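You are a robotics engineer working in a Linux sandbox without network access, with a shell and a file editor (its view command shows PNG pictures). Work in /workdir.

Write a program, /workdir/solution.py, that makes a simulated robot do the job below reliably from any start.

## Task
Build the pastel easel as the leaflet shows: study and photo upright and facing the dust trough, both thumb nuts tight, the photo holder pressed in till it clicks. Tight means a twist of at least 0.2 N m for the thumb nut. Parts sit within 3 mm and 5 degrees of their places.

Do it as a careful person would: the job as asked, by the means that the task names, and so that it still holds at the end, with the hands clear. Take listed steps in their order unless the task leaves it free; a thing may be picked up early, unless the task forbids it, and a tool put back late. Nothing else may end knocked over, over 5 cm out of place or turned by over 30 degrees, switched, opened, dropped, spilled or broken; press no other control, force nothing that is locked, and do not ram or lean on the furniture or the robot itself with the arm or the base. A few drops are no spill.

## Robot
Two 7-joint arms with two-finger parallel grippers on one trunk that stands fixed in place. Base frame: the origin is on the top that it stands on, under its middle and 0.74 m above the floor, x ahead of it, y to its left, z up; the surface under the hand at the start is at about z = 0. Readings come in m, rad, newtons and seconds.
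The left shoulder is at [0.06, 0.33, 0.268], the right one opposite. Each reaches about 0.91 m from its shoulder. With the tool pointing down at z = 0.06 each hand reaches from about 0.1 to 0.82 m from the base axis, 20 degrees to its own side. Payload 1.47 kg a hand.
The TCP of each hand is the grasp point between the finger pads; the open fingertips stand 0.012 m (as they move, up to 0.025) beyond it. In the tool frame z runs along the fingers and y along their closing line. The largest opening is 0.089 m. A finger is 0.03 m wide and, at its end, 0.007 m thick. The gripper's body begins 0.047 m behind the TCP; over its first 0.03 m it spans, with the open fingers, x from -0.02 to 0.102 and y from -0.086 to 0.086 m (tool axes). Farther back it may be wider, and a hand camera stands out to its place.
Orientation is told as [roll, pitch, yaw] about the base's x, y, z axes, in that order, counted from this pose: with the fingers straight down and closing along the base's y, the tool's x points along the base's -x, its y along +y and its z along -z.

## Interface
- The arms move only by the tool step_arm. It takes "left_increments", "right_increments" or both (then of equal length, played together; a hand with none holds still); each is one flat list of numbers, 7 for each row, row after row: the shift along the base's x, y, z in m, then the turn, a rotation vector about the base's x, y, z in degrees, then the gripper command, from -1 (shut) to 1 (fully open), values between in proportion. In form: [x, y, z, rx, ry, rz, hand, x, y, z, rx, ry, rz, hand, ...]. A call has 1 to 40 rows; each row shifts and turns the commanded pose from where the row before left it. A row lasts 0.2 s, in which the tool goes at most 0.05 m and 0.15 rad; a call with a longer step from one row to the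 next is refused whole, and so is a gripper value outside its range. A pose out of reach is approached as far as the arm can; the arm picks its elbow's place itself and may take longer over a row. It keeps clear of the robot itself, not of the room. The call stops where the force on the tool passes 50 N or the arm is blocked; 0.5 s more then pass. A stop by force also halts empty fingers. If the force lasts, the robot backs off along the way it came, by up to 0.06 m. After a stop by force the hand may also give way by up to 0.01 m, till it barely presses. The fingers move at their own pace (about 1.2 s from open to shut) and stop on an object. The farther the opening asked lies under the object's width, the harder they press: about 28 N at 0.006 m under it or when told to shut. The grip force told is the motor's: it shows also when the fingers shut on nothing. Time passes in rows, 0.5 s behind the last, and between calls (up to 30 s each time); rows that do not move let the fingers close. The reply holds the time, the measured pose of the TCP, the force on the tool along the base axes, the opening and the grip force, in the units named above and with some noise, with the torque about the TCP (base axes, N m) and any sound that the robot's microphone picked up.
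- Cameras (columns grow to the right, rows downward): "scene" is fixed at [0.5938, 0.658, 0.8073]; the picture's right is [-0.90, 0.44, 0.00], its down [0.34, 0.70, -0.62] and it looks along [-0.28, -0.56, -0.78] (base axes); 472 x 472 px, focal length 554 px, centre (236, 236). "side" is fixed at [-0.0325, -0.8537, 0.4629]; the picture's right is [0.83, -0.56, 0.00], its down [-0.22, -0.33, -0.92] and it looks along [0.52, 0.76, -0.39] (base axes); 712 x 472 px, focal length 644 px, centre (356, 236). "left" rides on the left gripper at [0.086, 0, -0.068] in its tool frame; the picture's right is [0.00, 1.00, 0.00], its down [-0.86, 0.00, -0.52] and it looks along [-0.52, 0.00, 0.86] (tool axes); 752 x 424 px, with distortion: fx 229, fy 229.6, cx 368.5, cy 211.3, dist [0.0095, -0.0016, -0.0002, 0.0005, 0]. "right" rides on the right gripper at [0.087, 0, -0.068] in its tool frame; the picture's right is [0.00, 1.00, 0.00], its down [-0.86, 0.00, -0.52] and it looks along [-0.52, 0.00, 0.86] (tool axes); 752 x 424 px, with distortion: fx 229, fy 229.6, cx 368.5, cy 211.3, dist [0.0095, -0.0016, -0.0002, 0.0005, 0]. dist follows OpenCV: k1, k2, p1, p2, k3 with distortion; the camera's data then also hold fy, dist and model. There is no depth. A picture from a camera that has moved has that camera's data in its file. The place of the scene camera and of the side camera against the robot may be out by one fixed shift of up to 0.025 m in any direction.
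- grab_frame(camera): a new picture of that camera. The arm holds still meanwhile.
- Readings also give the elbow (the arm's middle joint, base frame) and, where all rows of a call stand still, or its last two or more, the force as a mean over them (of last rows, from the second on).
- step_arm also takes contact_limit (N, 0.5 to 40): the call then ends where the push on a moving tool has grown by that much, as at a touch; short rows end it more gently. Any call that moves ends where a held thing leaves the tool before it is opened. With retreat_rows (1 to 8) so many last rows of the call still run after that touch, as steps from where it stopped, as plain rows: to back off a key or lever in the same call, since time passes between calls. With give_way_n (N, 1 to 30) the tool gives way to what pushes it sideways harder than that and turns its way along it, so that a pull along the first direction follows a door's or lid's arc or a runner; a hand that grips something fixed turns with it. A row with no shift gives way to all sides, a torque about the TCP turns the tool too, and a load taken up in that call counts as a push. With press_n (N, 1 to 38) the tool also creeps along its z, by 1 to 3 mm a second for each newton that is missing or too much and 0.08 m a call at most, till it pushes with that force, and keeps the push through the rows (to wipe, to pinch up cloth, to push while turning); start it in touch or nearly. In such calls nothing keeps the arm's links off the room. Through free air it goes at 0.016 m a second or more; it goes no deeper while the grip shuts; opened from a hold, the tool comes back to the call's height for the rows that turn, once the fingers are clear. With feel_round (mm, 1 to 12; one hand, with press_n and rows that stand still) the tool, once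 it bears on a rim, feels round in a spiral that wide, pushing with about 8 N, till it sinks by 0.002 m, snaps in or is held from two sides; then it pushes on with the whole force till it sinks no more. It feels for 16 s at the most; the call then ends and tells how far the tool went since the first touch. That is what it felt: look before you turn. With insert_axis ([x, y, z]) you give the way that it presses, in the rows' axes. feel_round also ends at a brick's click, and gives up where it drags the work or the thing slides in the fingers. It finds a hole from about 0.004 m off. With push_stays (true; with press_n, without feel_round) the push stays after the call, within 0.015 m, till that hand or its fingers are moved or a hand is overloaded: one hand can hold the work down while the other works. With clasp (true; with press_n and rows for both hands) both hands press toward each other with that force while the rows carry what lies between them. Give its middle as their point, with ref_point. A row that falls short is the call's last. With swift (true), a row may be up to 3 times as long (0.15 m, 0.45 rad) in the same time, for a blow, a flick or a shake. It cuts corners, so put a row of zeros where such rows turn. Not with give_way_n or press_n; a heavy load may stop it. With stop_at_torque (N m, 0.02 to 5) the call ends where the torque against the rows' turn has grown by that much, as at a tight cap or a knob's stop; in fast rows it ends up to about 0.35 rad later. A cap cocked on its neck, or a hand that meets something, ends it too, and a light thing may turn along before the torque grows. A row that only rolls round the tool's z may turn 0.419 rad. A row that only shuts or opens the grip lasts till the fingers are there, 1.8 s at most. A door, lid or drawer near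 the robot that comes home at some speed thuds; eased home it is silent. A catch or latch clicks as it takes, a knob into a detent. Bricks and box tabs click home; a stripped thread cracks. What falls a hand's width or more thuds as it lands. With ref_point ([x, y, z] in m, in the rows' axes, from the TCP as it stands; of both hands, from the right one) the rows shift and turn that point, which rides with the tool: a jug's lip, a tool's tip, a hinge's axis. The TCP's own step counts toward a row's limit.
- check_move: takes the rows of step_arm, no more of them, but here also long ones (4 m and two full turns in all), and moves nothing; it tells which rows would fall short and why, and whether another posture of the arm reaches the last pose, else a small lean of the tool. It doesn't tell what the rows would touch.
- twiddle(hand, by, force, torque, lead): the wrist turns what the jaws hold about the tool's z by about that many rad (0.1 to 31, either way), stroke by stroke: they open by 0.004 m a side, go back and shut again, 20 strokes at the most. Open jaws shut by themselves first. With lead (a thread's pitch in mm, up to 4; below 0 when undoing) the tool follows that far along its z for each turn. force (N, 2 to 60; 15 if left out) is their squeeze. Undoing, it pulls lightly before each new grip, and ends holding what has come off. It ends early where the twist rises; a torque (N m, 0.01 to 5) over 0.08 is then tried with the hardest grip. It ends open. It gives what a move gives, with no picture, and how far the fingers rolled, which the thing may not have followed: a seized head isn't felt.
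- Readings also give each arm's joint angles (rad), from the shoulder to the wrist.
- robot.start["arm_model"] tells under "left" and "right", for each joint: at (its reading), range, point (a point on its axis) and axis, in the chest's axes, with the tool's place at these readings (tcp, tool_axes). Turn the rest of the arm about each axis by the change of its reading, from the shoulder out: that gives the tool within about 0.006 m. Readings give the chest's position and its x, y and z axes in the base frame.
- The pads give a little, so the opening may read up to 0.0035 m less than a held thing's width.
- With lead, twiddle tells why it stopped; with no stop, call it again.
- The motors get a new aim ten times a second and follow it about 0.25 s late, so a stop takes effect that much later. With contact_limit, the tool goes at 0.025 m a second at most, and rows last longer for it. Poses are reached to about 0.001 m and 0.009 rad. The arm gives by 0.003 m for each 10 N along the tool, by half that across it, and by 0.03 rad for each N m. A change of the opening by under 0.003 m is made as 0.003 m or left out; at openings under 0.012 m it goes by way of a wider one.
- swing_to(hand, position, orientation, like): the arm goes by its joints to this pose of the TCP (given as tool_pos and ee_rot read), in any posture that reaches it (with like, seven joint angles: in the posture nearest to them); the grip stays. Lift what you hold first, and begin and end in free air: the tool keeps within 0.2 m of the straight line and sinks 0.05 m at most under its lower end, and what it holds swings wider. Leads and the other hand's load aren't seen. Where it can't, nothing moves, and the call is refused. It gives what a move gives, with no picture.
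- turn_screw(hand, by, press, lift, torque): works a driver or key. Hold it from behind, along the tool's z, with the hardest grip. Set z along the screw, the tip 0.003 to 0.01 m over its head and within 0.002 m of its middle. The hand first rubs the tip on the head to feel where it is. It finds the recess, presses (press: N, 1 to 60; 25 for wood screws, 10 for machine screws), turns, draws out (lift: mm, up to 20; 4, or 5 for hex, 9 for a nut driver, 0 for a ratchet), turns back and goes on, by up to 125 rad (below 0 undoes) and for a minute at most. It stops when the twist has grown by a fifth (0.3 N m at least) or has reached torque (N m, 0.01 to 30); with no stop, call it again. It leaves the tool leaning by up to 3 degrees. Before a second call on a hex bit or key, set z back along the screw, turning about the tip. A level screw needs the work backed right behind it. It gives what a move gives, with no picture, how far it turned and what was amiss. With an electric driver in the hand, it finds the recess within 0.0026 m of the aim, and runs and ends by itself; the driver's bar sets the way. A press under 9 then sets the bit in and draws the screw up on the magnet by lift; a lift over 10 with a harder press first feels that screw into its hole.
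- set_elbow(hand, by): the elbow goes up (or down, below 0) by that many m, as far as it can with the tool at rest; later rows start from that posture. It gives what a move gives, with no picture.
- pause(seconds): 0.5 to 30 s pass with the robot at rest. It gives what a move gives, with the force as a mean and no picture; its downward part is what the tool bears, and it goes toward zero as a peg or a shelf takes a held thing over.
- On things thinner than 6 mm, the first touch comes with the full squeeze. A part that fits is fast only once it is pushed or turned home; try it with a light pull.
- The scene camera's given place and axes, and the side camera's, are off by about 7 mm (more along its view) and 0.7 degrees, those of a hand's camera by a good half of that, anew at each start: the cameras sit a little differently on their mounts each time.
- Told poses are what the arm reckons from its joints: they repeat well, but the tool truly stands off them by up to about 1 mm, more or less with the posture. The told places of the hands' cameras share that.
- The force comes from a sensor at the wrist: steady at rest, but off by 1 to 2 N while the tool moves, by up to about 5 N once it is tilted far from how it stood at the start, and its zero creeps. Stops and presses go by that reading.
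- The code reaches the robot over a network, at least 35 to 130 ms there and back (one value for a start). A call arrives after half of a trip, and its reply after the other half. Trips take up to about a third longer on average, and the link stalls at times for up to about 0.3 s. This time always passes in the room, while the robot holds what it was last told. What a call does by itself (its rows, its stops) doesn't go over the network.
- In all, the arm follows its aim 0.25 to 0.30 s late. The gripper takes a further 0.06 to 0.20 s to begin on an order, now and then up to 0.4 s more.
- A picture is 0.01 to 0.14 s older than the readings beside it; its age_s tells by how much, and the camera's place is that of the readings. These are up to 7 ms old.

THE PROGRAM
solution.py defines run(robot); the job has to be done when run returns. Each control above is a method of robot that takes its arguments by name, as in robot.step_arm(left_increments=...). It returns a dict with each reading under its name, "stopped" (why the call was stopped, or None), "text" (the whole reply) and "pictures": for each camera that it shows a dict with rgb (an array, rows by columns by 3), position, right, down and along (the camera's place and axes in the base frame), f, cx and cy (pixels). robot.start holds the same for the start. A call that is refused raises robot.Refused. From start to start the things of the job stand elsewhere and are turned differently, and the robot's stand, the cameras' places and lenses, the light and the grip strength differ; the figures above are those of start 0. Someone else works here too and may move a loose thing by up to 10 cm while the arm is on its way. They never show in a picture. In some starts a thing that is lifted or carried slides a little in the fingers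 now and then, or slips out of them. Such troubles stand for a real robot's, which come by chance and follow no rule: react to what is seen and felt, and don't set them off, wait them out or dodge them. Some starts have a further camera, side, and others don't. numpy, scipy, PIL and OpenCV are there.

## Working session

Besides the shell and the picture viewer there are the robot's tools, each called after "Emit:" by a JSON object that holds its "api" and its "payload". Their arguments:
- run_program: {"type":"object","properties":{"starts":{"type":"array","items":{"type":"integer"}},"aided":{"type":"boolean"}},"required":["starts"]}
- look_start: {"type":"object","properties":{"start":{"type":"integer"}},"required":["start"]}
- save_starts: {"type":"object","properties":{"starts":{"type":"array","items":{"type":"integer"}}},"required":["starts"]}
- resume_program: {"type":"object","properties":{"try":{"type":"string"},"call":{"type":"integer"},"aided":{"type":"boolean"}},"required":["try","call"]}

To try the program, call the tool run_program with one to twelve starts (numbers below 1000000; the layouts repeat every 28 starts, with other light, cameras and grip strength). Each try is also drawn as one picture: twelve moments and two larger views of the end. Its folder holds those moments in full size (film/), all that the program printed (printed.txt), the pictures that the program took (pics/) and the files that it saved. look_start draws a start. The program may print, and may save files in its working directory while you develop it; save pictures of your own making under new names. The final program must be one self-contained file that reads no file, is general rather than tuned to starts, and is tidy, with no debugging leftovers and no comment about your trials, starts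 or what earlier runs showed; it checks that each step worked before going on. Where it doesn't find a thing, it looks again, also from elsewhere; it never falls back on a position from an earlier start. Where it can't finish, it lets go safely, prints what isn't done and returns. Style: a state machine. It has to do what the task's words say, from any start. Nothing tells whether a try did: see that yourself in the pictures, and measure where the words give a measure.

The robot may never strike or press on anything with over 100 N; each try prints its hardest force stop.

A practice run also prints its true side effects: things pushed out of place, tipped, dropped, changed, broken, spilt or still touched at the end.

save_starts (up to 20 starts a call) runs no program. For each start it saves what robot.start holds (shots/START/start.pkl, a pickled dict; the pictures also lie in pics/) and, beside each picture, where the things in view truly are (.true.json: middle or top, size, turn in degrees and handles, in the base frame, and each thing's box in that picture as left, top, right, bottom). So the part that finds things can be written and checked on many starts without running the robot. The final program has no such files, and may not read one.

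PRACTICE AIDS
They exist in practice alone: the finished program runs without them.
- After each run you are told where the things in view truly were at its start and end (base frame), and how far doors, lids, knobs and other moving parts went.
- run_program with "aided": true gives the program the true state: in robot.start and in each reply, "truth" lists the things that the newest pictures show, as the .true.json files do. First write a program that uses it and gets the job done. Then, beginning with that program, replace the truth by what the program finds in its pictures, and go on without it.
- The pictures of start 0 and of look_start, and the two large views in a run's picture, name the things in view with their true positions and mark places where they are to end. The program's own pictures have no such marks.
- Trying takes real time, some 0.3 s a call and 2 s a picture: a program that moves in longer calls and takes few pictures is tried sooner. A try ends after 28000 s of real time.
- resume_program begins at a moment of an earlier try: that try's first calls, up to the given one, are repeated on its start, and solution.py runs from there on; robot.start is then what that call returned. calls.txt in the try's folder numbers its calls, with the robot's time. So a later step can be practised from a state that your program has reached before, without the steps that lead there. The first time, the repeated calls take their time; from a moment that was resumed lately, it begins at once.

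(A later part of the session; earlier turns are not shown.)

```bash
cd /workdir && cat src/d_find.py src/b_parts.py
```

```text
# ---------------------------------------------------------------- seeing: finding shapes on the table

WORKPLACE = np.array([(0.04, -0.72), (0.66, 0.72)])
TALLEST = 0.28
LIGHT_WOOD, DARK_WOOD, BLUE_GREY = (0.08, -0.1, 0.15), (0.08, 0.07, -0.35), (-0.21, 0.31, 0.1)
TONES = {BASE: LIGHT_WOOD, LEDGE: LIGHT_WOOD, FORK: LIGHT_WOOD, RAIL: DARK_WOOD, POST: DARK_WOOD, STAND: BLUE_GREY,
         REST: BLUE_GREY, TROUGH: (-0.17, 0.23, 0.7), STICK: (0.5, 0.2, -0.2), HOLDER: (-0.17, 0.25, -0.8), NUT: (0.1, -0.75, -0.1)}


def tone(rgb):
    """Colours as logarithms: of red to green, of blue to green, and of the brightness."""
    rgb = np.maximum(rgb, 2)
    return np.log(np.stack([rgb[..., 0] / rgb[..., 1], rgb[..., 2] / rgb[..., 1], rgb.mean(-1)], -1))


def likeness(shape, tones):
    """How well tones, taken against the table's, suit a shape's colour: from 0 to 1."""
    own = np.array(TONES.get(shape, (0, 0, 0)), np.float32)
    spread = np.float32([0.04, 0.05, 0.3] + 0.2 * np.abs(own) if shape in TONES else [np.inf] * 3)
    return np.exp(-0.5 * (((tones - own) / spread) ** 2).sum(-1))


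def lattice(corners, pitch, height):
    """The middles of the squares that tile a level rectangle, as rows (x) and columns (y) of points."""
    x, y = (lo + pitch * (np.arange(round((hi - lo) / pitch)) + 0.5) for lo, hi in np.transpose(corners))
    return np.stack(np.broadcast_arrays(x[:, None], y, height), -1)


def table_tones(views):
    """The tone in which each camera shows the table."""
    points, colours = lattice([(0.12, -0.55), (0.52, 0.55)], 0.008, 0.0).reshape(-1, 3), {}
    for view in views:
        colours.setdefault(view.mount, []).append(view.sample(view.project(points)[None])[0][view.shows(points)])
    return {mount: tone(np.median(np.concatenate(seen), 0)) for mount, seen in colours.items()}


def lying(shape, attitude, floor):
    """The pose of a shape that rests, turned by an attitude, on a floor; its middle is over the origin."""
    x, y, _ = apply(attitude, shape.middle)
    return shift(-x, -y, floor - apply(attitude, shape.coarse)[:, 2].min()) @ attitude


def stencil(shape, where, pitch):
    """A picture of a lying shape from above, with its upper edges in two channels and its face in a third,
    and the height of those edges."""
    half = int(shape.radius / pitch) + 2
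    eye = apply(inv(where), 5 * Z)
    rows = shape.outline(eye)
    points, along = apply(where, rows[:, 0]), rows[:, 1] @ where[:3, :3].T
    keep = (np.abs(along[:, 2]) < 0.5) & (points[:, 2] > apply(where, shape.middle)[2] - MM)
    keep &= ~shape.hides(rows[:, 0], eye, -0.02 * MM)
    picture = np.zeros((2 * half + 1, 2 * half + 1, 3), np.float32)
    np.add.at(picture[..., :2], tuple((points[keep, :2].T / pitch).round().astype(int) + half), -doubled(along[keep]) / keep.sum())
    ground = lattice(np.outer((-1, 1), (1, 1)) * (half + 0.5) * pitch, pitch, -MM).reshape(-1, 3)
    face = shape.hides(apply(inv(where), ground), eye, -MM).reshape(picture.shape[:2])
    picture[..., 2] = face / face.sum()
    return picture, np.median(points[keep, 2])


class Chart:
    """A stretch of the table as seen from above, pieced together from pictures, without what known bodies hide."""

    def __init__(self, views, known, tables, corners=WORKPLACE, pitch=2.5 * MM):
        self.views, self.known, self.tables, self.pitch = views, known, tables, pitch
        size = np.ceil((corners[1] - corners[0]) / (4 * pitch)) * 4 * pitch
        self.corners = np.array([corners[0], corners[0] + size])
        self.layers = {}

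    def layer(self, height):
        """The grain and the tones of whatever lies at a height."""
        step = round(height / (2 * self.pitch))
        if step not in self.layers:
            points = lattice(self.corners, 4 * self.pitch, 2 * self.pitch * step)
            total, weights = 0, 1e-3
            for view in self.views:
                near = (0.4 / np.linalg.norm(points - view.camera[:3, 3], axis=-1)) ** 6
                shown = view.shows(points.reshape(-1, 3), self.known).reshape(near.shape)
                maps = cv2.resize(np.dstack([view.project(points), near * shown]).astype(np.float32), None, fx=4, fy=4)
                colours = view.sample(maps[..., :2])
                seen = np.dstack([grain(colours) * np.float32([-1, 1]), tone(colours) - self.tables[view.mount]])
                total, weights = total + seen * maps[..., 2:], weights + maps[..., 2:]
            self.layers[step] = np.float32(total / weights)
        return self.layers[step]

    def vacant(self, height):
        """Where none of the known bodies is at a height."""
        points = lattice(self.corners, 2 * self.pitch, height)
        free = np.ones(points.shape[:2], np.float32)
        for body in self.known:
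            free *= ~inside(apply(inv(body.pose), points), body.shape.hull)
        return cv2.resize(free, None, fx=2, fy=2)

    def matches(self, shape, where):
        """Likely places and headings for a shape that lies as at where, each with its score."""
        picture, height = stencil(shape, where, self.pitch)
        layer, free = self.layer(height), self.vacant(apply(where, shape.middle)[2])
        maps = layer[..., 0].copy(), layer[..., 1].copy(), likeness(shape, layer[..., 2:]) * free
        soft = cv2.GaussianBlur(picture, (0, 0), 2)
        halves = 1 if np.abs(soft - soft[::-1, ::-1]).sum() < 0.08 * np.abs(soft).sum() else 2
        for yaw in np.linspace(0, halves * math.pi, halves * 2 * max(6, round(0.55 * shape.radius / self.pitch)), endpoint=False):
            spin = cv2.getRotationMatrix2D((len(picture) // 2,) * 2, yaw / DEG, 1)
            turned = cv2.warpAffine(picture, spin, picture.shape[:2]) @ np.float32(turn(Z, -2 * yaw)[:3, :3])
            a, b, colour = (cv2.filter2D(m, -1, turned[..., k], borderType=cv2.BORDER_CONSTANT) for k, m in enumerate(maps))
            scores = (a + b) * (0.03 + colour)
            for _ in range(2):
                i, j = np.unravel_index(scores.argmax(), scores.shape)
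                yield scores[i, j], shift(*self.corners[0] + np.array([i + 0.5, j + 0.5]) * self.pitch) @ turn(Z, yaw) @ where
                cv2.circle(scores, (int(j), int(i)), 10, -1, -1)

    def candidates(self, shape, lyings, count=3):
        """The best few places for a shape that differ from each other."""
        matches = sorted((match for where in lyings for match in self.matches(shape, where)), key=lambda match: -match[0])
        best = []
        for score, place in matches:
            distinct = all(apart(place, other)[0] > 0.012 or apart(place, other)[1] > 25 * DEG for other in best)
            if distinct and len(best) < count and score >= 0.5 * matches[0][0]:
                best.append(place)
        return best or [matches[0][1]]


def nearest_views(views, point, count=6):
    """The views that show a point from closest by."""
    return sorted(views, key=lambda view: norm(view.camera[:3, 3] - point) + 1 - view.shows(point[None])[0])[:count]


def best_fit(groups, views, known, reaches=(4, 4, 3, 3, 2, 2)):
    """Fits each of some rival groups of named bodies to the views, and returns the one that most speaks for."""
    for group in groups:
        first = next(iter(group.values()))
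        fit(list(group.values()), nearest_views(views, apply(first.prior, first.shape.middle)), known, reaches)
    return max(groups, key=lambda group: sum(body.evidence.sum() for body in group.values()))


def see_through(view, table, known):
    """For each pixel: whether it shows the bare table, and whether one of the known bodies."""
    off = tone(cv2.GaussianBlur(view.rgb, (0, 0), 1.5)) - table
    bare = np.uint8((np.hypot(off[..., 0], off[..., 1]) < 0.15) & (np.abs(off[..., 2] + 0.2) < 0.9))
    screened = np.zeros_like(bare)
    for body in known:
        for box in body.shape.hull:
            corners = apply(inv(view.camera) @ body.pose, wire(box + [[-5 * MM], [5 * MM]], 1.0))
            if corners[:, 2].min() > 0.05:
                cv2.fillConvexPoly(screened, cv2.convexHull(view.pixels(corners).round().astype(np.int32)), 1)
    _, labels, stats, _ = cv2.connectedComponentsWithStats(cv2.morphologyEx(bare | screened, cv2.MORPH_OPEN, np.ones((5, 5))))
    return np.dstack([bare * (1 - screened) * (stats[labels, cv2.CC_STAT_AREA] > 4000), screened])


def clutter_heights(views, known, tables, ground):
    """For points on the table's plane: how high unknown things may stand there, and whether the table is bare.
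    Space that the table or a known body is seen through is free, and so is the space high over bare table."""
    heights = np.arange(0, TALLEST, 0.02)[:, None, None]
    points = ground + heights[..., None] * Z
    through, looks = np.zeros(points.shape[:-1] + (2,)), np.zeros(ground.shape[:-1])
    for view in views:
        uv = np.float32(view.project(points)).reshape(-1, ground.shape[1], 2)
        seen = cv2.remap(see_through(view, tables[view.mount], known), uv, None, cv2.INTER_NEAREST).reshape(through.shape)
        through += seen * ((points - view.camera[:3, 3]) @ view.camera[:3, 2:3] > 0.02)
        looks += view.shows(ground.reshape(-1, 3)).reshape(looks.shape)
    bare = (through[0, ..., 0] + 1.5) / (np.maximum(looks - through[0, ..., 1], 0) + 1.5)
    solid = ~through.any(-1) & np.where(heights < TALLEST / 2, minimum_filter(bare, 5) < 0.8, bare < 0.6)
    before_robot = ground[:, 0, 0] > 0.19
    on_table = np.percentile(bare[before_robot & (ground[:, 0, 0] < 0.5)], 75, axis=0) > 0.8
    solid &= before_robot[:, None] & minimum_filter(on_table, 11)
    return maximum_filter((solid * (heights + 0.01)).max(0), 3), (bare > 0.8) & (looks > 2) & on_table


# ---------------------------------------------------------------- the kit (mm; z up from each thing's foot)

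def span(middle, width):
    return middle - width / 2, middle + width / 2


BASE_TOP, REST_TOP, STAND_TOP = 30, 12, 26
POST_X, FRAME_Y, FORK_X, FORK_Y, TROUGH_Y = 102, 35, 125, -55, -8
POST_FOOT, POST_TOP, STUD_TOP, RAIL_TOP, NUT_TRAVEL = 10, 179, 206, 193, 7

BASE = Shape([block(300, 160, (0, BASE_TOP))],
             [block(span(s * POST_X, 17), span(FRAME_Y, 19), (6, BASE_TOP)) for s in (-1, 1)]
             + [block(span(s * FORK_X, 11), span(FORK_Y, 19), (6, BASE_TOP)) for s in (-1, 1)]
             + [block(172, span(TROUGH_Y, 34), (25, BASE_TOP))])
POST = Shape([block(26, 28, (20, 169)), block(16, 18, (0, 20))], [block((6, 13), 6.2, (20, 169))], [(2, 169, 196, 2.9)])
LEDGE = Shape([block(177, 22, (0, 28)), block(190, 5, (0, 28))])
STUDY = Shape([block(190, 4.7, (0, 120))])
RAIL = Shape([block(244, 28, (0, 14))],
             [block(span(s * POST_X, 7.4), 7.4, (0, 14)) for s in (-1, 1)] + [block(10, 10, (0, 14))])
NUT = Shape(rods=[(2, 4.4, 14, 12.85), (2, 0, 4.4, 7)])
HOLDER = Shape([block(32, 16, (11, 33)), block(9, 9, (0, 11))], [block(32, 2.8, (18, 33))])
PHOTO = Shape([block(87, 2.2, (0, 60))])
TROUGH = Shape([block(170, 32, (0, 22))])
FORK = Shape([block(16, 26, (16, 72)), block(10, 18, (0, 16))], [block(16, 14, (61, 72))])
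STICK = Shape(rods=[(0, -140, 140, 6)])
STAND = Shape([block(214, 180, (0, STAND_TOP))], [block(span(60, 11), span(-17.5, 11), (10, STAND_TOP))])
REST = Shape([block(210, span(s * 55, 18), (0, REST_TOP)) for s in (-1, 1)])

ARM_ERROR = 0.4 * MM
EDGE_ERROR = 0.8
LEAST_SUPPORT = 0.38
CLEAR_SUPPORT = {BASE: 0.42, STUDY: 0.3, NUT: 0.35, PHOTO: 0.4, FORK: 0.45}
DOWN = pose(np.diag([-1.0, 1.0, -1.0]))
FULL_GAP = 0.0888
FINGER_HALF = 15.5


def fingertip(gap):
    """How far the fingertips stand beyond the TCP at an opening."""
    return -0.0301 + math.sqrt(0.055 ** 2 - (min(gap, FULL_GAP) / 2 - 0.0088) ** 2)


def both_sides(x, y, z):
    return [block(x, y, z), block(x, (-y[1], -y[0]), z)]


@functools.lru_cache(maxsize=None)
def finger_shape(gap_mm):
    """What the hand hides from its own camera (tool frame)."""
    g, tip = gap_mm / 2, fingertip(gap_mm * MM) / MM
    return Shape(both_sides(34, (g - 0.5, g + 10), (tip - 62, tip + 1.5))
                 + both_sides(30, (g + 2, g + 20), (tip - 62, tip - 22))
                 + both_sides(44, (g - 1, g + 44), (-100, tip - 48)) + [block(50, 120, (-100, -44))], seen=False)


@functools.lru_cache(maxsize=None)
def hand_shape(gap_mm):
    """The room that the hand takes (tool frame): fingers, knuckles, body, wrist, and what is mounted on it."""
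    g, tip = gap_mm / 2, fingertip(gap_mm * MM) / MM
    knuckle_y, knuckle_z = np.interp(gap_mm, (0, 31, 89), (53, 67, 87)), np.interp(gap_mm, (0, 31, 89), (-38, -42, -66))
    return Shape(both_sides(31, (g, g + 7), (tip - 12, tip)) + both_sides(31, (g, g + 14), (tip - 30, tip - 12))
                 + both_sides(31, (g, g + 22), (-50, tip - 30))
                 + both_sides(18, (g, (g + 22 + knuckle_y) / 2), (-80, tip - 40))
                 + both_sides(18, (g, knuckle_y), (knuckle_z - 20, knuckle_z + 10))
                 + [block((-24, 30), 106, (-85, -45)), block(72, 104, (-150, -85)), block(76, 110, (-182, -150)),
                    block(84, 84, (-290, -182)), block((-58, -30), 36, (-119, -80)),
                    block((72, 107), 30, (-96, -58)), block((35, 85), 12, (-126, -84))], seen=False)
```

```bash
cd /workdir && cat src/f_scene.py
```

```text
# ---------------------------------------------------------------- what stands where

SHAPES = {'base': BASE, 'stand': STAND, 'rest': REST, 'post 1': POST, 'post 2': POST, 'ledge': LEDGE, 'study': STUDY,
          'rail': RAIL, 'nut 1': NUT, 'nut 2': NUT, 'holder': HOLDER, 'photo': PHOTO, 'trough': TROUGH,
          'fork 1': FORK, 'fork 2': FORK, 'stick': STICK}
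IN_STAND = {'post 1': at(-75, 5, 6), 'post 2': at(-15, 5, 6, 180), 'study': at(0, 74, 6), 'photo': at(58, 26, 14),
            'nut 1': at(30, -65, 26), 'nut 2': at(80, -65, 26), 'fork 1': at(-75, -60, 10), 'fork 2': at(-25, -60, 10)}
BATTENS = ('stick', 'trough', 'rail', 'ledge')
UPRIGHT, ON_SIDE, ON_END, UPSIDE_DOWN = np.eye(4), turn(X, 90 * DEG), turn(Y, 90 * DEG), turn(X, 180 * DEG)
ATTITUDES = {POST: [ON_SIDE, ON_END], FORK: [ON_SIDE, ON_END, UPRIGHT],
             HOLDER: [ON_SIDE, ON_END, UPRIGHT, UPSIDE_DOWN], NUT: [UPRIGHT, UPSIDE_DOWN], STUDY: [], PHOTO: []}
TRUNK = Shape([block((-120, 52), 104, (0, 110)), block((-120, 25), 70, (110, 800))], seen=False)
COLUMN = Shape([block(128, 76, (0, 20)), block(76, 128, (0, 20)), block(104, 104, (0, 330))], seen=False)
FOREARM_RADIUS = 0.055
HOVER = 0.045
CELL, CORNER, CELLS = 0.01, np.array([-0.3, -1.0]), (130, 200)


def cells(points):
    """The cells of the table's grid that points lie over."""
    index = np.clip(((points[..., :2] - CORNER) / CELL).astype(int), 0, np.array(CELLS) - 1)
    return index[..., 0], index[..., 1]


def distance_between(a, where_a, b, where_b, most):
    """The distance between two shapes, or most where it is more than that."""
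    b_in_a = inv(where_a) @ where_b
    if norm(apply(b_in_a, b.middle) - a.middle) > a.radius + b.radius + most:
        return most
    for shape, points in ((a, apply(b_in_a, b.wire)), (b, apply(inv(b_in_a), a.coarse))):
        points = points[((points > shape.lo - most) & (points < shape.hi + most)).all(1)]
        if len(points):
            most = min(most, shape.distance(points).min())
    return most


def tipped(shape, where, angle):
    """A lying shape's pose with one end raised."""
    middle = shift(*apply(where, shape.middle))
    length = where[:3, np.argmax(shape.hi - shape.lo)]
    return middle @ turn(np.cross(Z, length), angle) @ inv(middle) @ where


def settled(shape, where):
    """The pose, over the origin, in which a shape comes to lie flat on the table."""
    up = where[:3, np.abs(where[2, :3]).argmax()]
    return lying(shape, turn(np.cross(up, Z), np.sign(up[2])) @ pose(where[:3, :3]), 0)


def look_alikes(shape, where):
    """Poses that are easily taken for that of a lying shape: end for end, or propped on something low."""
    middle, rise = shift(*apply(where, shape.hull[0].mean(0))), 6.5 * MM
    props = [raised(turn(axis, rise / shape.radius), rise) for axis in itertools.product((-1, 0, 1), (-1, 0, 1), [0])]
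    return [middle @ change @ inv(middle) @ where for change in [turn(Z, math.pi)] + props]


def groove_shade(where, views, known):
    """How much darker than the face beside it a post's groove looks; middling if no view shows that face."""
    lines = apply(where, np.stack(np.broadcast_arrays(13, np.c_[[-9, -2, 0, 2, 9]], np.arange(35, 160, 5)), -1) * MM)
    shades = []
    for view in views:
        if unit(apply(inv(where), view.camera[:3, 3]) - POST.middle)[0] > 0.3:
            light = tone(view.sample(view.project(lines)))[..., 2]
            shades += list((light[[0, 4]].min(0) - light[1:4].min(0))[view.shows(lines[2], known)])
    return np.median(shades) if len(shades) > 8 else 0.35 - 0.03 * where[2, 0]


def flat(shape, where):
    """Whether a shape lies level on the table, or on the battens' rest."""
    lowest = apply(where, shape.coarse)[:, 2].min() / MM
    return np.abs(where[2, :3]).max() > math.cos(0.3 * DEG) and min(abs(lowest), abs(lowest - REST_TOP)) < 0.3


def resting(shape, where):
    """A body that may shift and turn on what it lies flat on; one that does not lie flat may also rise and tilt,
    but for a roll that its shape would not show."""
    tilt = 8 if shape is HOLDER else 2.5
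    roll = 0.05 if shape in (TROUGH, STICK) else tilt
    return loose(shape, where, (3, 3, 0.02, 0.01, 0.01, 3) if flat(shape, where) else (3, 3, 3, roll, tilt, 3))


class Scene:
    """Where the kit's things are believed to be, and how high other things stand on the table."""

    def __init__(self, rig):
        self.where, self.tables = {}, {}
        self.riders = {'base': [], 'stand': list(IN_STAND)}
        self.clutter, self.bare = np.zeros(CELLS), np.ones(CELLS, bool)
        self.robot = [(TRUNK, np.eye(4))] + [(COLUMN, shift(*arm.chain.shoulder[:2])) for arm in rig.arms]

    def bodies(self, but=()):
        return [Body(SHAPES[name], where) for name, where in self.where.items() if name not in but]

    def take(self, name):
        """Takes a part out of the scene, and returns where it was."""
        for riders in self.riders.values():
            if name in riders:
                riders.remove(name)
        return self.where.pop(name, None)

    def assembly(self, name, place, spread, play):
        """The base or the stand at a place with the parts on it, as bodies that move as one,
        each with so much of its play."""
        whole = Freedom(spread, place)
        bodies = {name: Body(SHAPES[name], place, whole)}
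        for rider in self.riders[name]:
            where = place @ (IN_STAND[rider] if name == 'stand' else inv(self.where[name]) @ self.where[rider])
            own = (0.4, 0.4, 0.2, 0.6, 0.6, 2) if SHAPES[rider] is POST else (1, 1, 0.5, 0.5, 0.5, 0.7)
            bodies[rider] = Body(SHAPES[rider], where, Freedom(np.array(own) * play, where), whole)
        return bodies

    def fallen(self, shape, where, floors=('base', 'stand')):
        """Where a shape comes to rest if it falls straight down, on the table or on one of some other floors."""
        points, heights = apply(where, shape.coarse), 0
        for name in floors:
            over = (np.abs(apply(inv(self.where[name]), points)) < SHAPES[name].hi)[:, :2].all(1)
            heights = np.maximum(heights, over * SHAPES[name].hi[2])
        return raised(where, (heights - points[:, 2]).max())

    def find(self, name, views, guesses=(), **window):
        """Looks for a thing in pictures, and returns it as fitted bodies by name: the base and the stand with
        their parts. A part that has been handled may lie on any side, and on the table, the stand or the base."""
        shape, known = SHAPES[name], self.bodies([name, *self.riders.get(name, ())])
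        attitudes = ATTITUDES.get(shape, [UPRIGHT])
        floors = [REST_TOP / 2 * (name in BATTENS)] + [STAND_TOP + 2] * bool(guesses and name not in self.riders)
        lyings = [lying(shape, attitude, floor * MM) for attitude in attitudes for floor in floors]
        count = 2 + (2 * len(lyings) if guesses and shape is FORK else len(lyings) // 2)
        places = Chart(views, known, self.tables, **window).candidates(shape, lyings, count) if lyings else []
        if name in self.riders:
            groups = [self.assembly(name, place @ at(0, 0, 0, yaw), (4, 4, 0.02, 0.01, 0.01, 2), 0.1)
                      for place in places for yaw in (0, 180)]
            return best_fit(groups, views, known)
        ends = places[:3] + [look_alikes(shape, place)[0] for place in places[:3] if shape is POST]
        if name in BATTENS:
            places = ([shift(z=side * REST_TOP / 2 * MM) @ place for place in places for side in (-1, 1)]
                      + [tipped(shape, place, pitch * DEG) for place in places for pitch in (0, -5, 5)])
        if guesses and (name in BATTENS or shape is POST):
            places += [self.fallen(shape, tipped(shape, place, pitch * DEG), ()) for place in ends for pitch in (-17, -12, 12, 17)]
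        if shape is FORK:
            places += [look_alikes(shape, place)[0] for place in places]
        odds = [1.15 if flat(shape, place) else 1 for place in places] + [1.35] * len(guesses)
        groups = [{name: resting(shape, place)} for place in places + list(guesses)]
        best_fit(groups, views, known)
        best = groups[np.argmax([group[name].evidence.sum() * odd for group, odd in zip(groups, odds)])]
        if guesses and lyings and name not in BATTENS and best[name].support < 0.62:
            rivals = [{name: resting(shape, place)} for place in look_alikes(shape, best[name].pose)]
            best_fit(rivals, views, known)
            best = max([best] + rivals, key=lambda group: group[name].support + 0.07 * (group is best))
        if shape is POST and best[name].pose[2, 2] < 0.9:
            rolled = max((best[name].pose @ at(0, 0, 0, yaw) for yaw in (0, 90, 180, 270)), key=lambda p: groove_shade(p, views, known))
            best = best_fit([{name: resting(shape, rolled)}], views, known)
        return best

    def map_clutter(self, views):
        """Notes how high unknown things stand. Table counts as bare only if nothing ever stood there,
        since the kit's things may hide others."""
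        ground = lattice([CORNER, CORNER + CELL * np.array(CELLS)], CELL, 0.0)
        self.clutter, bare = clutter_heights(views, self.bodies(), self.tables, ground)
        self.bare &= bare & (self.skyline()[0] < 2 * MM)

    def solids(self, but=()):
        return [(body.shape, body.prior) for body in self.bodies(but)] + self.robot

    def crowding(self, shape, poses, but=()):
        """A cost for how close a shape comes to other things at these poses; infinite where it touches."""
        gaps = [min(distance_between(shape, p, *solid, 0.02) for p in poses) for solid in self.solids(but)]
        points = np.concatenate([apply(p, shape.coarse) for p in poses])
        if min(*gaps, points[:, 2].min()) < 0.5 * MM:
            return math.inf
        cost = sum((1 - gap / 0.02) ** 2 for gap in gaps)
        for reach, penalty in ((1, 4.0), (3, 2.0)):
            cost += penalty * bool((points[:, 2] < maximum_filter(self.clutter, reach)[cells(points)]).any())
        return cost

    def forearm_crowding(self, balls):
        gaps = [shape.distance(apply(inv(where), balls)).min() - FOREARM_RADIUS
                for shape, where in self.solids()[:-len(self.robot)]]
        if min(gaps, default=1) < 0:
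            return math.inf
        over = (balls[:, 2] - maximum_filter(self.clutter, 9)[cells(balls)]).min() - FOREARM_RADIUS
        return sum(max(0, 1 - gap / 0.03) ** 2 for gap in gaps) + 3.0 * (over < 0.01)

    def skyline(self):
        """The height of the highest thing in and round each cell: without the robot, which keeps its
        hands clear of itself, and with it."""
        heights, layers = self.clutter.copy(), []
        for solids in (self.solids()[:-len(self.robot)], self.robot):
            for shape, where in solids:
                points = apply(where, shape.bulk)
                np.maximum.at(heights, cells(points), points[:, 2])
            layers.append(maximum_filter(heights, 5))
        return layers

    def free_patches(self, radius, near):
        """Places in easy reach that have bare table round them, those near a point first."""
        room = distance_transform_edt((self.skyline()[1] < 2 * MM) & cv2.medianBlur(np.uint8(self.bare), 5).astype(bool)) * CELL
        places = CORNER + (np.stack(np.indices(CELLS), -1) + 0.5) * CELL
        merit = np.minimum(room - radius, 0.05) - 0.06 * np.linalg.norm(places - near[:2], axis=-1)
        reachable = ((places > (0.22, -0.55)) & (places < (0.5, 0.55))).all(-1)
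        merit[(room < radius) | ~reachable] = -1
        while merit.max() > -1:
            patch = places[np.unravel_index(merit.argmax(), CELLS)]
            merit[np.linalg.norm(places - patch, axis=-1) < 0.15] = -1
            yield np.append(patch, 0)


@dataclasses.dataclass
class Load:
    """A part in the hand: its pose in the tool's frame, the opening that holds it, and the pose it was taken in."""
    name: str
    where: np.ndarray
    width: float = 0.0
    taken: np.ndarray = None
    gauged: bool = False


def clear_heights(poses, skyline, load=None):
    """For each pose of the tool: the height at which the open hand and its load, even if that has slid,
    pass over everything."""
    riders = [hand_shape(89).coarse] + ([apply(load.where, SHAPES[load.name].coarse)] if load else [])
    lacking = []
    for points, heights, margin in zip(riders, skyline, (0.02, HOVER)):
        swept = np.array([apply(p, points) for p in poses])
        lacking.append((np.maximum(heights[cells(swept)], BASE_TOP * MM) + margin - swept[..., 2]).max(1))
    return np.array([p[2, 3] for p in poses]) + np.max(lacking, 0)


def routes(arm, start, joints, goal, skyline, load=None):
    """Ways from start to goal that pass over everything, each with the joint angles at its end.
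    A load that starts right by the trunk only rises along it."""
    for arc in arm.chain.arcs(start, goal):
        needed = clear_heights(arc, skyline, load)
        needed[0] = min(needed[0], 0.4)
        needed = maximum_filter(needed, 3)
        needed = np.minimum(np.maximum.accumulate(needed), np.maximum.accumulate(needed[::-1])[::-1])
        way = [shift(z=max(0, z - p[2, 3])) @ p for p, z in zip(arc, needed)] + [goal]
        postures = arm.chain.follow(joints, way) if needed.max() < 0.55 else None
        if postures:
            yield way, postures[-1]
```

```bash
cd /workdir && cat vis.py | head -60; cat dv.py | head -80; cat dev.py; cat runs/033_start147/pics/440_left.json
```

```text
import cv2,numpy as np,pickle
def load(f): return pickle.load(open(f,'rb'))
def proj(pic,P):
    P=np.asarray(P,float)
    Rm=np.array([pic['right'],pic['down'],pic['along']])
    Q=(P-pic['position'])@Rm.T
    x=Q[...,0]/Q[...,2];y=Q[...,1]/Q[...,2]
    if 'dist' in pic:
        k1,k2,p1,p2,k3=pic['dist'];r2=x*x+y*y
        s=1+k1*r2+k2*r2*r2+k3*r2**3
        x,y=x*s+2*p1*x*y+p2*(r2+2*x*x),y*s+p1*(r2+2*y*y)+2*p2*x*y
    return np.stack([pic['cx']+pic['f']*x,pic['cy']+pic.get('fy',pic['f'])*y],-1)
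def rect(pic,o,u,v,w,h,res):
    """o centre, u right, v down"""
    a=(np.arange(int(w/res))+.5)*res-w/2;b=(np.arange(int(h/res))+.5)*res-h/2
    P=np.array(o)+a[None,:,None]*np.array(u)+b[:,None,None]*np.array(v)
    uv=proj(pic,P).astype(np.float32)
    return cv2.remap(pic['rgb'],uv[...,0],uv[...,1],cv2.INTER_CUBIC)[:,:,::-1]
def gam(im,g=0.7): return (255*(im/255.)**g).astype(np.uint8)
def sheet(ims,cols,out='tmp/a.png'):
    h=max(i.shape[0] for i in ims);w=max(i.shape[1] for i in ims)
    ims=[cv2.copyMakeBorder(np.ascontiguousarray(i),0,h-i.shape[0],0,w-i.shape[1],cv2.BORDER_CONSTANT) for i in ims]
    while len(ims)%cols: ims.append(np.zeros_like(ims[0]))
    cv2.imwrite(out,np.vstack([np.hstack(ims[i:i+cols]) for i in range(0,len(ims),cols)]))
def up(im,s): return cv2.resize(np.ascontiguousarray(im),None,fx=s,fy=s,interpolation=cv2.INTER_CUBIC)
_sheet=sheet
def sheet(ims,cols,out='tmp/a.png',most=1500):
    _sheet(ims,cols,out);im=cv2.imread(out);s=most/max(im.shape[:2])
    if s<1: cv2.imwrite(out,cv2.resize(im,None,fx=s,fy=s,interpolation=cv2.INTER_AREA))
from easel import *
from vis import load,gam,up,sheet,rect
from devlib import rpy2R
NOM=shift(0.0867,0,-0.068)@turn(Y,-31.13*DEG)@turn(Z,90*DEG)
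H3=True
def mkview(f,mounts,hand=None):
    d=load(f);pic=d['pic'];rd=d['read']
    if 'left_tool_pos' not in rd:
        v=View(pic,mounts[hand]);v.tool=v.told@inv(NOM);v.fingers=finger_shape(89);return v
    hand=hand or d['hand'] or min(('left','right'),key=lambda h:norm(np.array(rd[h+'_tool_pos'])-pic['position']))
    return View(pic,mounts[hand],pose(rpy2R(rd[hand+'_ee_rot']),rd[hand+'_tool_pos']),rd[hand+'_finger_gap'])
def draw(view,bodies,others=(),s=2,crop=None,g=0.7):
    im=gam(up(view.rgb[:,:,::-1].astype(np.uint8),s),g)
    alluv=[]
    for b in bodies:
        p,n,dk=visible_edges(b,view,list(bodies)+list(others))
        if len(p)<3: continue
        uv=view.project(apply(b.world(view),p));alluv.append(uv)
        m,c=find_edges(view,uv,n,dk,2)
        for (u,v),mm,cc in zip(uv,m,c):
            col=(0,255,0) if abs(mm)<0.6 and cc>0.4 else (0,255,255) if cc>0.4 and abs(mm)<1.2 else (0,0,255)
            cv2.circle(im,(int(round(((u+.5)*s-.5)*16)),int(round(((v+.5)*s-.5)*16))),16,col,-1,cv2.LINE_AA,4)
    if crop and alluv:
        a=np.concatenate(alluv);lo=np.maximum((a.min(0)-crop)*s,0).astype(int);hi=((a.max(0)+crop)*s).astype(int)
        im=im[lo[1]:hi[1],lo[0]:hi[0]]
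    return im[::-1,::-1]
def fmt(T): return f"{np.round(T[:3,3]*1000,1)} {np.round(Rotation.from_matrix(T[:3,:3]).as_euler('xyz',degrees=True),2)}"
def fo(o): return np.round(o/([MM]*3+[DEG]*3),2)
def tune(make,params,body,views,others=(),rounds=3):
    """least squares on shape params"""
    params=dict(params)
    for it in range(rounds):
        body.shape=make(**params); 
        if body.spread is not None: fit([body],views,others,reaches=(3,2,2))
        A=[];b=[];W=[]
        for v in views:
            where=body.world(v);eye=apply(inv(where),v.camera[:3,3])
            p,n,dk=visible_edges(body,v,others)
            if len(p)<3: continue
            o0=body.shape.outline(eye)[:,0]
            idx=np.array([np.abs(o0-x).sum(1).argmin() for x in p])
            uv=v.project(apply(where,p));m,c=find_edges(v,uv,n,dk,3 if it==0 else 2)
            cols=[]
            for k in params:
                for e in (1e-3,-1e-3):
                    o1=make(**{**params,k:params[k]+e}).outline(eye)[:,0] if (k,e,id(v)) else None
                    if len(o1)==len(o0): break
                cols.append(((v.project(apply(where,o1[idx]))-uv)*n).sum(1)/e if len(o1)==len(o0) else np.zeros(len(p)))
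            A.append(np.array(cols).T);b.append(m);W.append(c/(1+(m/0.8)**2))
        A=np.concatenate(A);b=np.concatenate(b);W=np.concatenate(W)
        H=A.T@(A*W[:,None])+np.eye(len(params))*0.1
        d=np.linalg.solve(H,A.T@(W*b))
        for k,x in zip(params,d): params[k]+=x
    body.shape=make(**params)
    return {k:round(float(x),2) for k,x in params.items()}
def loadfit(f):
    tag,bs,where,vs=load(f)[:4]; views=[]
    for rgb,told,focal,centre,dist,off,tool,gap in vs:
        m=Freedom((5,5,5,.6,.6,.6));m.offset=off
        if H3 and int(f.split('runs/')[1][:3])<21: told=tool@NOM
        v=View(dict(rgb=rgb,f=focal[0],fy=focal[1],cx=centre[0],cy=centre[1],dist=dist),tool,gap,inv(tool)@told,m)
        views.append(v)
    return tag,bs,where,views
def zoom(view,point,half,s=6,g=0.6):
    u,v=view.project(np.array(point)).round().astype(int)
    im=cv2.copyMakeBorder(view.rgb[:,:,::-1].astype(np.uint8),300,300,300,300,cv2.BORDER_CONSTANT)
    return gam(up(im[v+300-half:v+300+half,u+300-half:u+300+half],s),g)[::-1,::-1]
"""dev helpers: truth -> poses, logging"""
import sys,os,time,pickle,traceback
sys.path.insert(0,'/workdir')
from easel import *
import easel
from dv import draw,fmt,fo,sheet
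TN={'easel base':'base','grooved post':'post','hand rest fork':'fork','mounted sunset study':'study','ledge rail':'ledge','top rail':'rail','small photo card':'photo','dust trough':'trough','red hand rest stick':'stick','thumb nut':'nut','photo holder':'holder','grey batten rest':'rest','grey parts stand':'stand'}
def truth_where(truth,stand=True):
    out={}
    for t in truth:
        n=TN.get(t['name'])
        if n is None: continue
        if n in('post','fork','nut'): n+=' 2' if n+' 1' in out else ' 1'
        sh=SHAPES[n];c=np.array(t['centre'])
        T=shift(*c)@turn(Z,t['yaw']*DEG)
        if n=='holder' and t['tilt']>60: T=T@turn(X,90*DEG)
        if n in('stand','rest'): T[2,3]=0;out[n]=T
        else: out[n]=T@shift(*-sh.middle)
    if 'stand' in out and stand:
        for n,T in IN_STAND.items(): out[n]=out['stand']@T
    return out
def truth_all(start):
    import json,glob
    seen={}
    for f in glob.glob(f'/workdir/shots/{start%28}/pics/*.true.json'):
        for t in json.load(open(f))['things']: seen[(t['name'],tuple(t['centre']))]=t
    return list(seen.values())
def fill(where):
    if 'stand' not in where:
        where['stand']=level(where['study'])@inv(IN_STAND['study']); where['stand'][2,3]=0
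        for n,T in IN_STAND.items(): where[n]=where['stand']@T
    return where
def truth_clutter(truth):
    c=np.zeros(CELLS)
    for t in truth:
        if t['name'] in TN or 'size' not in t: continue
        sx,sy,sz=t['size'];g=np.stack(np.meshgrid(np.arange(-sx/2,sx/2+.004,.004),np.arange(-sy/2,sy/2+.004,.004),[0]),-1).reshape(-1,3)
        P=apply(shift(*t['centre'])@turn(Z,t['yaw']*DEG),g);h=np.full(len(P),t['foot_top_z'][1])
        if 'leaflet' in t['name']:
            s=np.sign(turn(Z,t['yaw']*DEG)[:2,1]@np.array(t['centre'][:2])); h=h*np.clip((s*g[:,1]+sy/2)/0.09,0,1)
        np.maximum.at(c,cells(P),h)
    return c

np.set_printoptions(precision=3,suppress=True,linewidth=160)
class DevJob(Job):
    n=0;truth=None;calls=0;aided=False
    def __init__(self,robot):
        for side in ('left','right'): robot.start.setdefault('pictures',{}).setdefault(side,dict(right=X,down=Y,along=Z,position=[0,0,0]))
        Job.__init__(self,robot)
        self.truth=robot.start.get('truth');self.seen={}
        for name in ('step_arm','grab_frame','check_move','twiddle','pause','swing_to','set_elbow'):
            if hasattr(robot,name): setattr(robot,name,self.spy(name,getattr(robot,name)))
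    def spy(self,name,f):
        def g(**k):
            self.calls+=1
            r=f(**k)
            if name=='grab_frame':
                self.truth=r.get('truth')
                for t in self.truth or []: self.seen[(t['name'],tuple(t['centre']))]=t
            if name=='check_move' and 'fall short' in r['text']: self.note('   check_move:',r['text'][:330].replace('\n',' '))
            heard=[t for t in r['text'].split('\n') if 'heard' in t]
            if heard: self.note('   HEARD',heard)
            if r.get('stopped') and 'as much as was asked' not in r['stopped']: self.note('   STOPPED',r['stopped'])
            return r
        return g
    def note(self,*a):
        with open('log.txt','a') as f: print(f"[{self.rig.reading['time_s']:.0f}]",*a,file=f)
    def err(self,name,b,view):
        c=[t for t in self.truth or [] if TN.get(t['name'])==name.split()[0]]
        if not c: return ''
        w=b.world(view);m=apply(w,b.shape.middle);t=min(c,key=lambda t:norm(m-t['centre']))
        R=level(view.tool@DOWN@turn(Z,math.pi))[:3,:3] if view.tool is not None else np.eye(3)
        return f"err {np.round((m-t['centre'])@R/MM,1)} yaw {wrap(2*(heading(w)-t['yaw']*DEG))/2/DEG:.1f} tilt {math.acos(min(1,w[2,2]))/DEG:.1f}/{t['tilt']}"
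    def show(self,tag,bodies,views):
        self.n+=1
        import re
        names=re.findall(r'[a-z]+(?: \d)?',tag) if tag!='cal' else ['base']
        self.note(f'  fit {self.n}',*[f'\n      {"*" if b.held else " "}{nm:7s} sup {b.support:.2f} n {b.tally[:,1].sum():3.0f} {np.round(b.tally[:,0]/np.maximum(b.tally[:,1],1),2) if 1<len(views)<4 else ""} off {np.round(fo(b.freedoms[0].offset),1)} {self.err(nm,b,views[-1])}' for nm,b in zip(names,bodies)])
        os.makedirs('fits',exist_ok=True)
        pickle.dump((names,[(b.prior,b.pose,b.held) for b in bodies],dict(self.where),[(v.rgb.astype(np.uint8),v.told,v.focal,v.centre,v.dist,v.mount.offset,v.tool,v.gap) for v in views],self.truth),open(f'fits/{self.n:03d}.pkl','wb'))
    def miss(self,text):
        arm=self.active
        if not arm.load: return self.note('  ',text,arm.pose[:3,3],arm.force)
        rel=inv(self.seat@self.choice.grip.slant)@arm.pose@arm.load.where
        self.note('  ',text,np.round(rel[:3,3]/MM,1),np.round(rotvec(rel)/DEG,1),arm.force,arm.read('ft_torque'),arm.gap)
    def found(self,name,bodies,views):
        b=bodies[name];self.n+=1
        old,self.truth=self.truth,(list(self.seen.values()) if not self.surveyed else self.truth)
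        self.note('  found',name,f'fit {self.n} sup {b.support:.2f} seen {b.seen}',fmt(b.pose),self.err(name,b,views[-1]));self.truth=old
        if self.surveyed:
            self.n-=1;self.show(' '.join(bodies),list(bodies.values()),views)
    def checked(self,name,body,place):
        rel=inv(place)@body.pose
        self.note('CHECK',name,round(body.support,2),np.round(rel[:3,3]/MM,1),np.round(rotvec(rel)/DEG,1))
    def report(self):
        Job.report(self);self.note('REPORT',[s.part for s in self.steps])
    def enter(self,state):
        self.note('==',state.name,self.steps[0].part if self.steps else '','call',self.calls)
        os.makedirs('states',exist_ok=True)
        c=self.choice;sc=self.scene
        d=dict(state=state.name,steps=[s.part for s in self.steps],choice=c and (c.arm.side,c.grip,c.seat),riders=sc.riders,where=self.where,active=self.active and self.active.side,clutter=sc.clutter,bare=sc.bare,
               arms={a.side:(a.chain,a.mount,a.grip,a.load,a.aim) for a in self.rig.arms},eyes={a.side:a.eye for a in self.rig.arms},tables={a.side:sc.tables.get(a.mount) for a in self.rig.arms},joints={a.side:a.joints for a in self.rig.arms},setbacks=[str(s) for s in self.setbacks],origin=self.origin,regrips=self.regrips,calls=self.calls,n=self.n,time=self.rig.reading['time_s'])
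        pickle.dump(d,open(f'states/{self.calls:04d}_{state.name}.pkl','wb'))
    def restore(self,f):
        d=pickle.load(open(f,'rb'));sc=self.scene;self.surveyed=True
        self.where.update(d['where']);self.active=d['active'] and getattr(self.rig,d['active']);sc.clutter=d['clutter']
        if 'riders' in d:
            for k in sc.riders: sc.riders[k][:]=d['riders'][k]
            sc.bare=d['bare'];self.origin=d['origin'];self.regrips=d['regrips'];self.setbacks=[Setback(s) for s in d['setbacks']]
        self.steps=[s for s in STEPS if s.part in d['steps']];self.calls=d['calls'];self.n=d['n']
        if d['choice']: self.choice=Plan(getattr(self.rig,d['choice'][0]),*d['choice'][1:])
        for a in self.rig.arms: a.chain,a.mount,a.grip,a.load,a.aim=d['arms'][a.side]
        for a in self.rig.arms: a.eye=d.get('eyes',{}).get(a.side,a.eye)
        for a in self.rig.arms: sc.tables[a.mount]=d.get('tables',{}).get(a.side)
        self.saved=d
        return State[d['state']]
def main(robot,resume=None):
    job=DevJob(robot)
    try: job.run(job.restore(resume) if resume else State.SURVEY)
    except Exception:
        job.note('CRASH',traceback.format_exc());raise
{"position": [0.3518, 0.0038, 0.3492], "right": [0.0767, -0.997, -0.0044], "down": [-0.8729, -0.0651, -0.4835], "along": [0.4818, 0.0409, -0.8753], "f": 229.0, "cx": 368.5, "cy": 211.3, "fy": 229.6, "dist": [0.0095, -0.0016, -0.0002, 0.0005, 0], "model": "radial", "age_s": 0.089}
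```

```bash
cd /workdir && python - <<'E'
import cv2,numpy as np
def sheet(run,names,out,cols=3,crop=None,scale=1):
    ims=[]
    for n in names:
        im=cv2.imread(f'runs/{run}/pics/{n}.png')
        if crop: im=im[crop[1]:crop[3],crop[0]:crop[2]]
        im=cv2.resize(im,None,fx=scale,fy=scale,interpolation=cv2.INTER_CUBIC)
        cv2.putText(im,n,(5,15),0,0.5,(0,255,255),1); ims.append(im)
    while len(ims)%cols: ims.append(np.zeros_like(ims[0]))
    cv2.imwrite(out,np.vstack([np.hstack(ims[i:i+cols]) for i in range(0,len(ims),cols)]))
sheet('033_start147',['424_left','427_left','438_left','440_left','445_left','450_left','452_left','483_left','486_left'],'tmp/s147a.png',3,(230,130,510,400),1.7)
E
```

```text
(no output)
```

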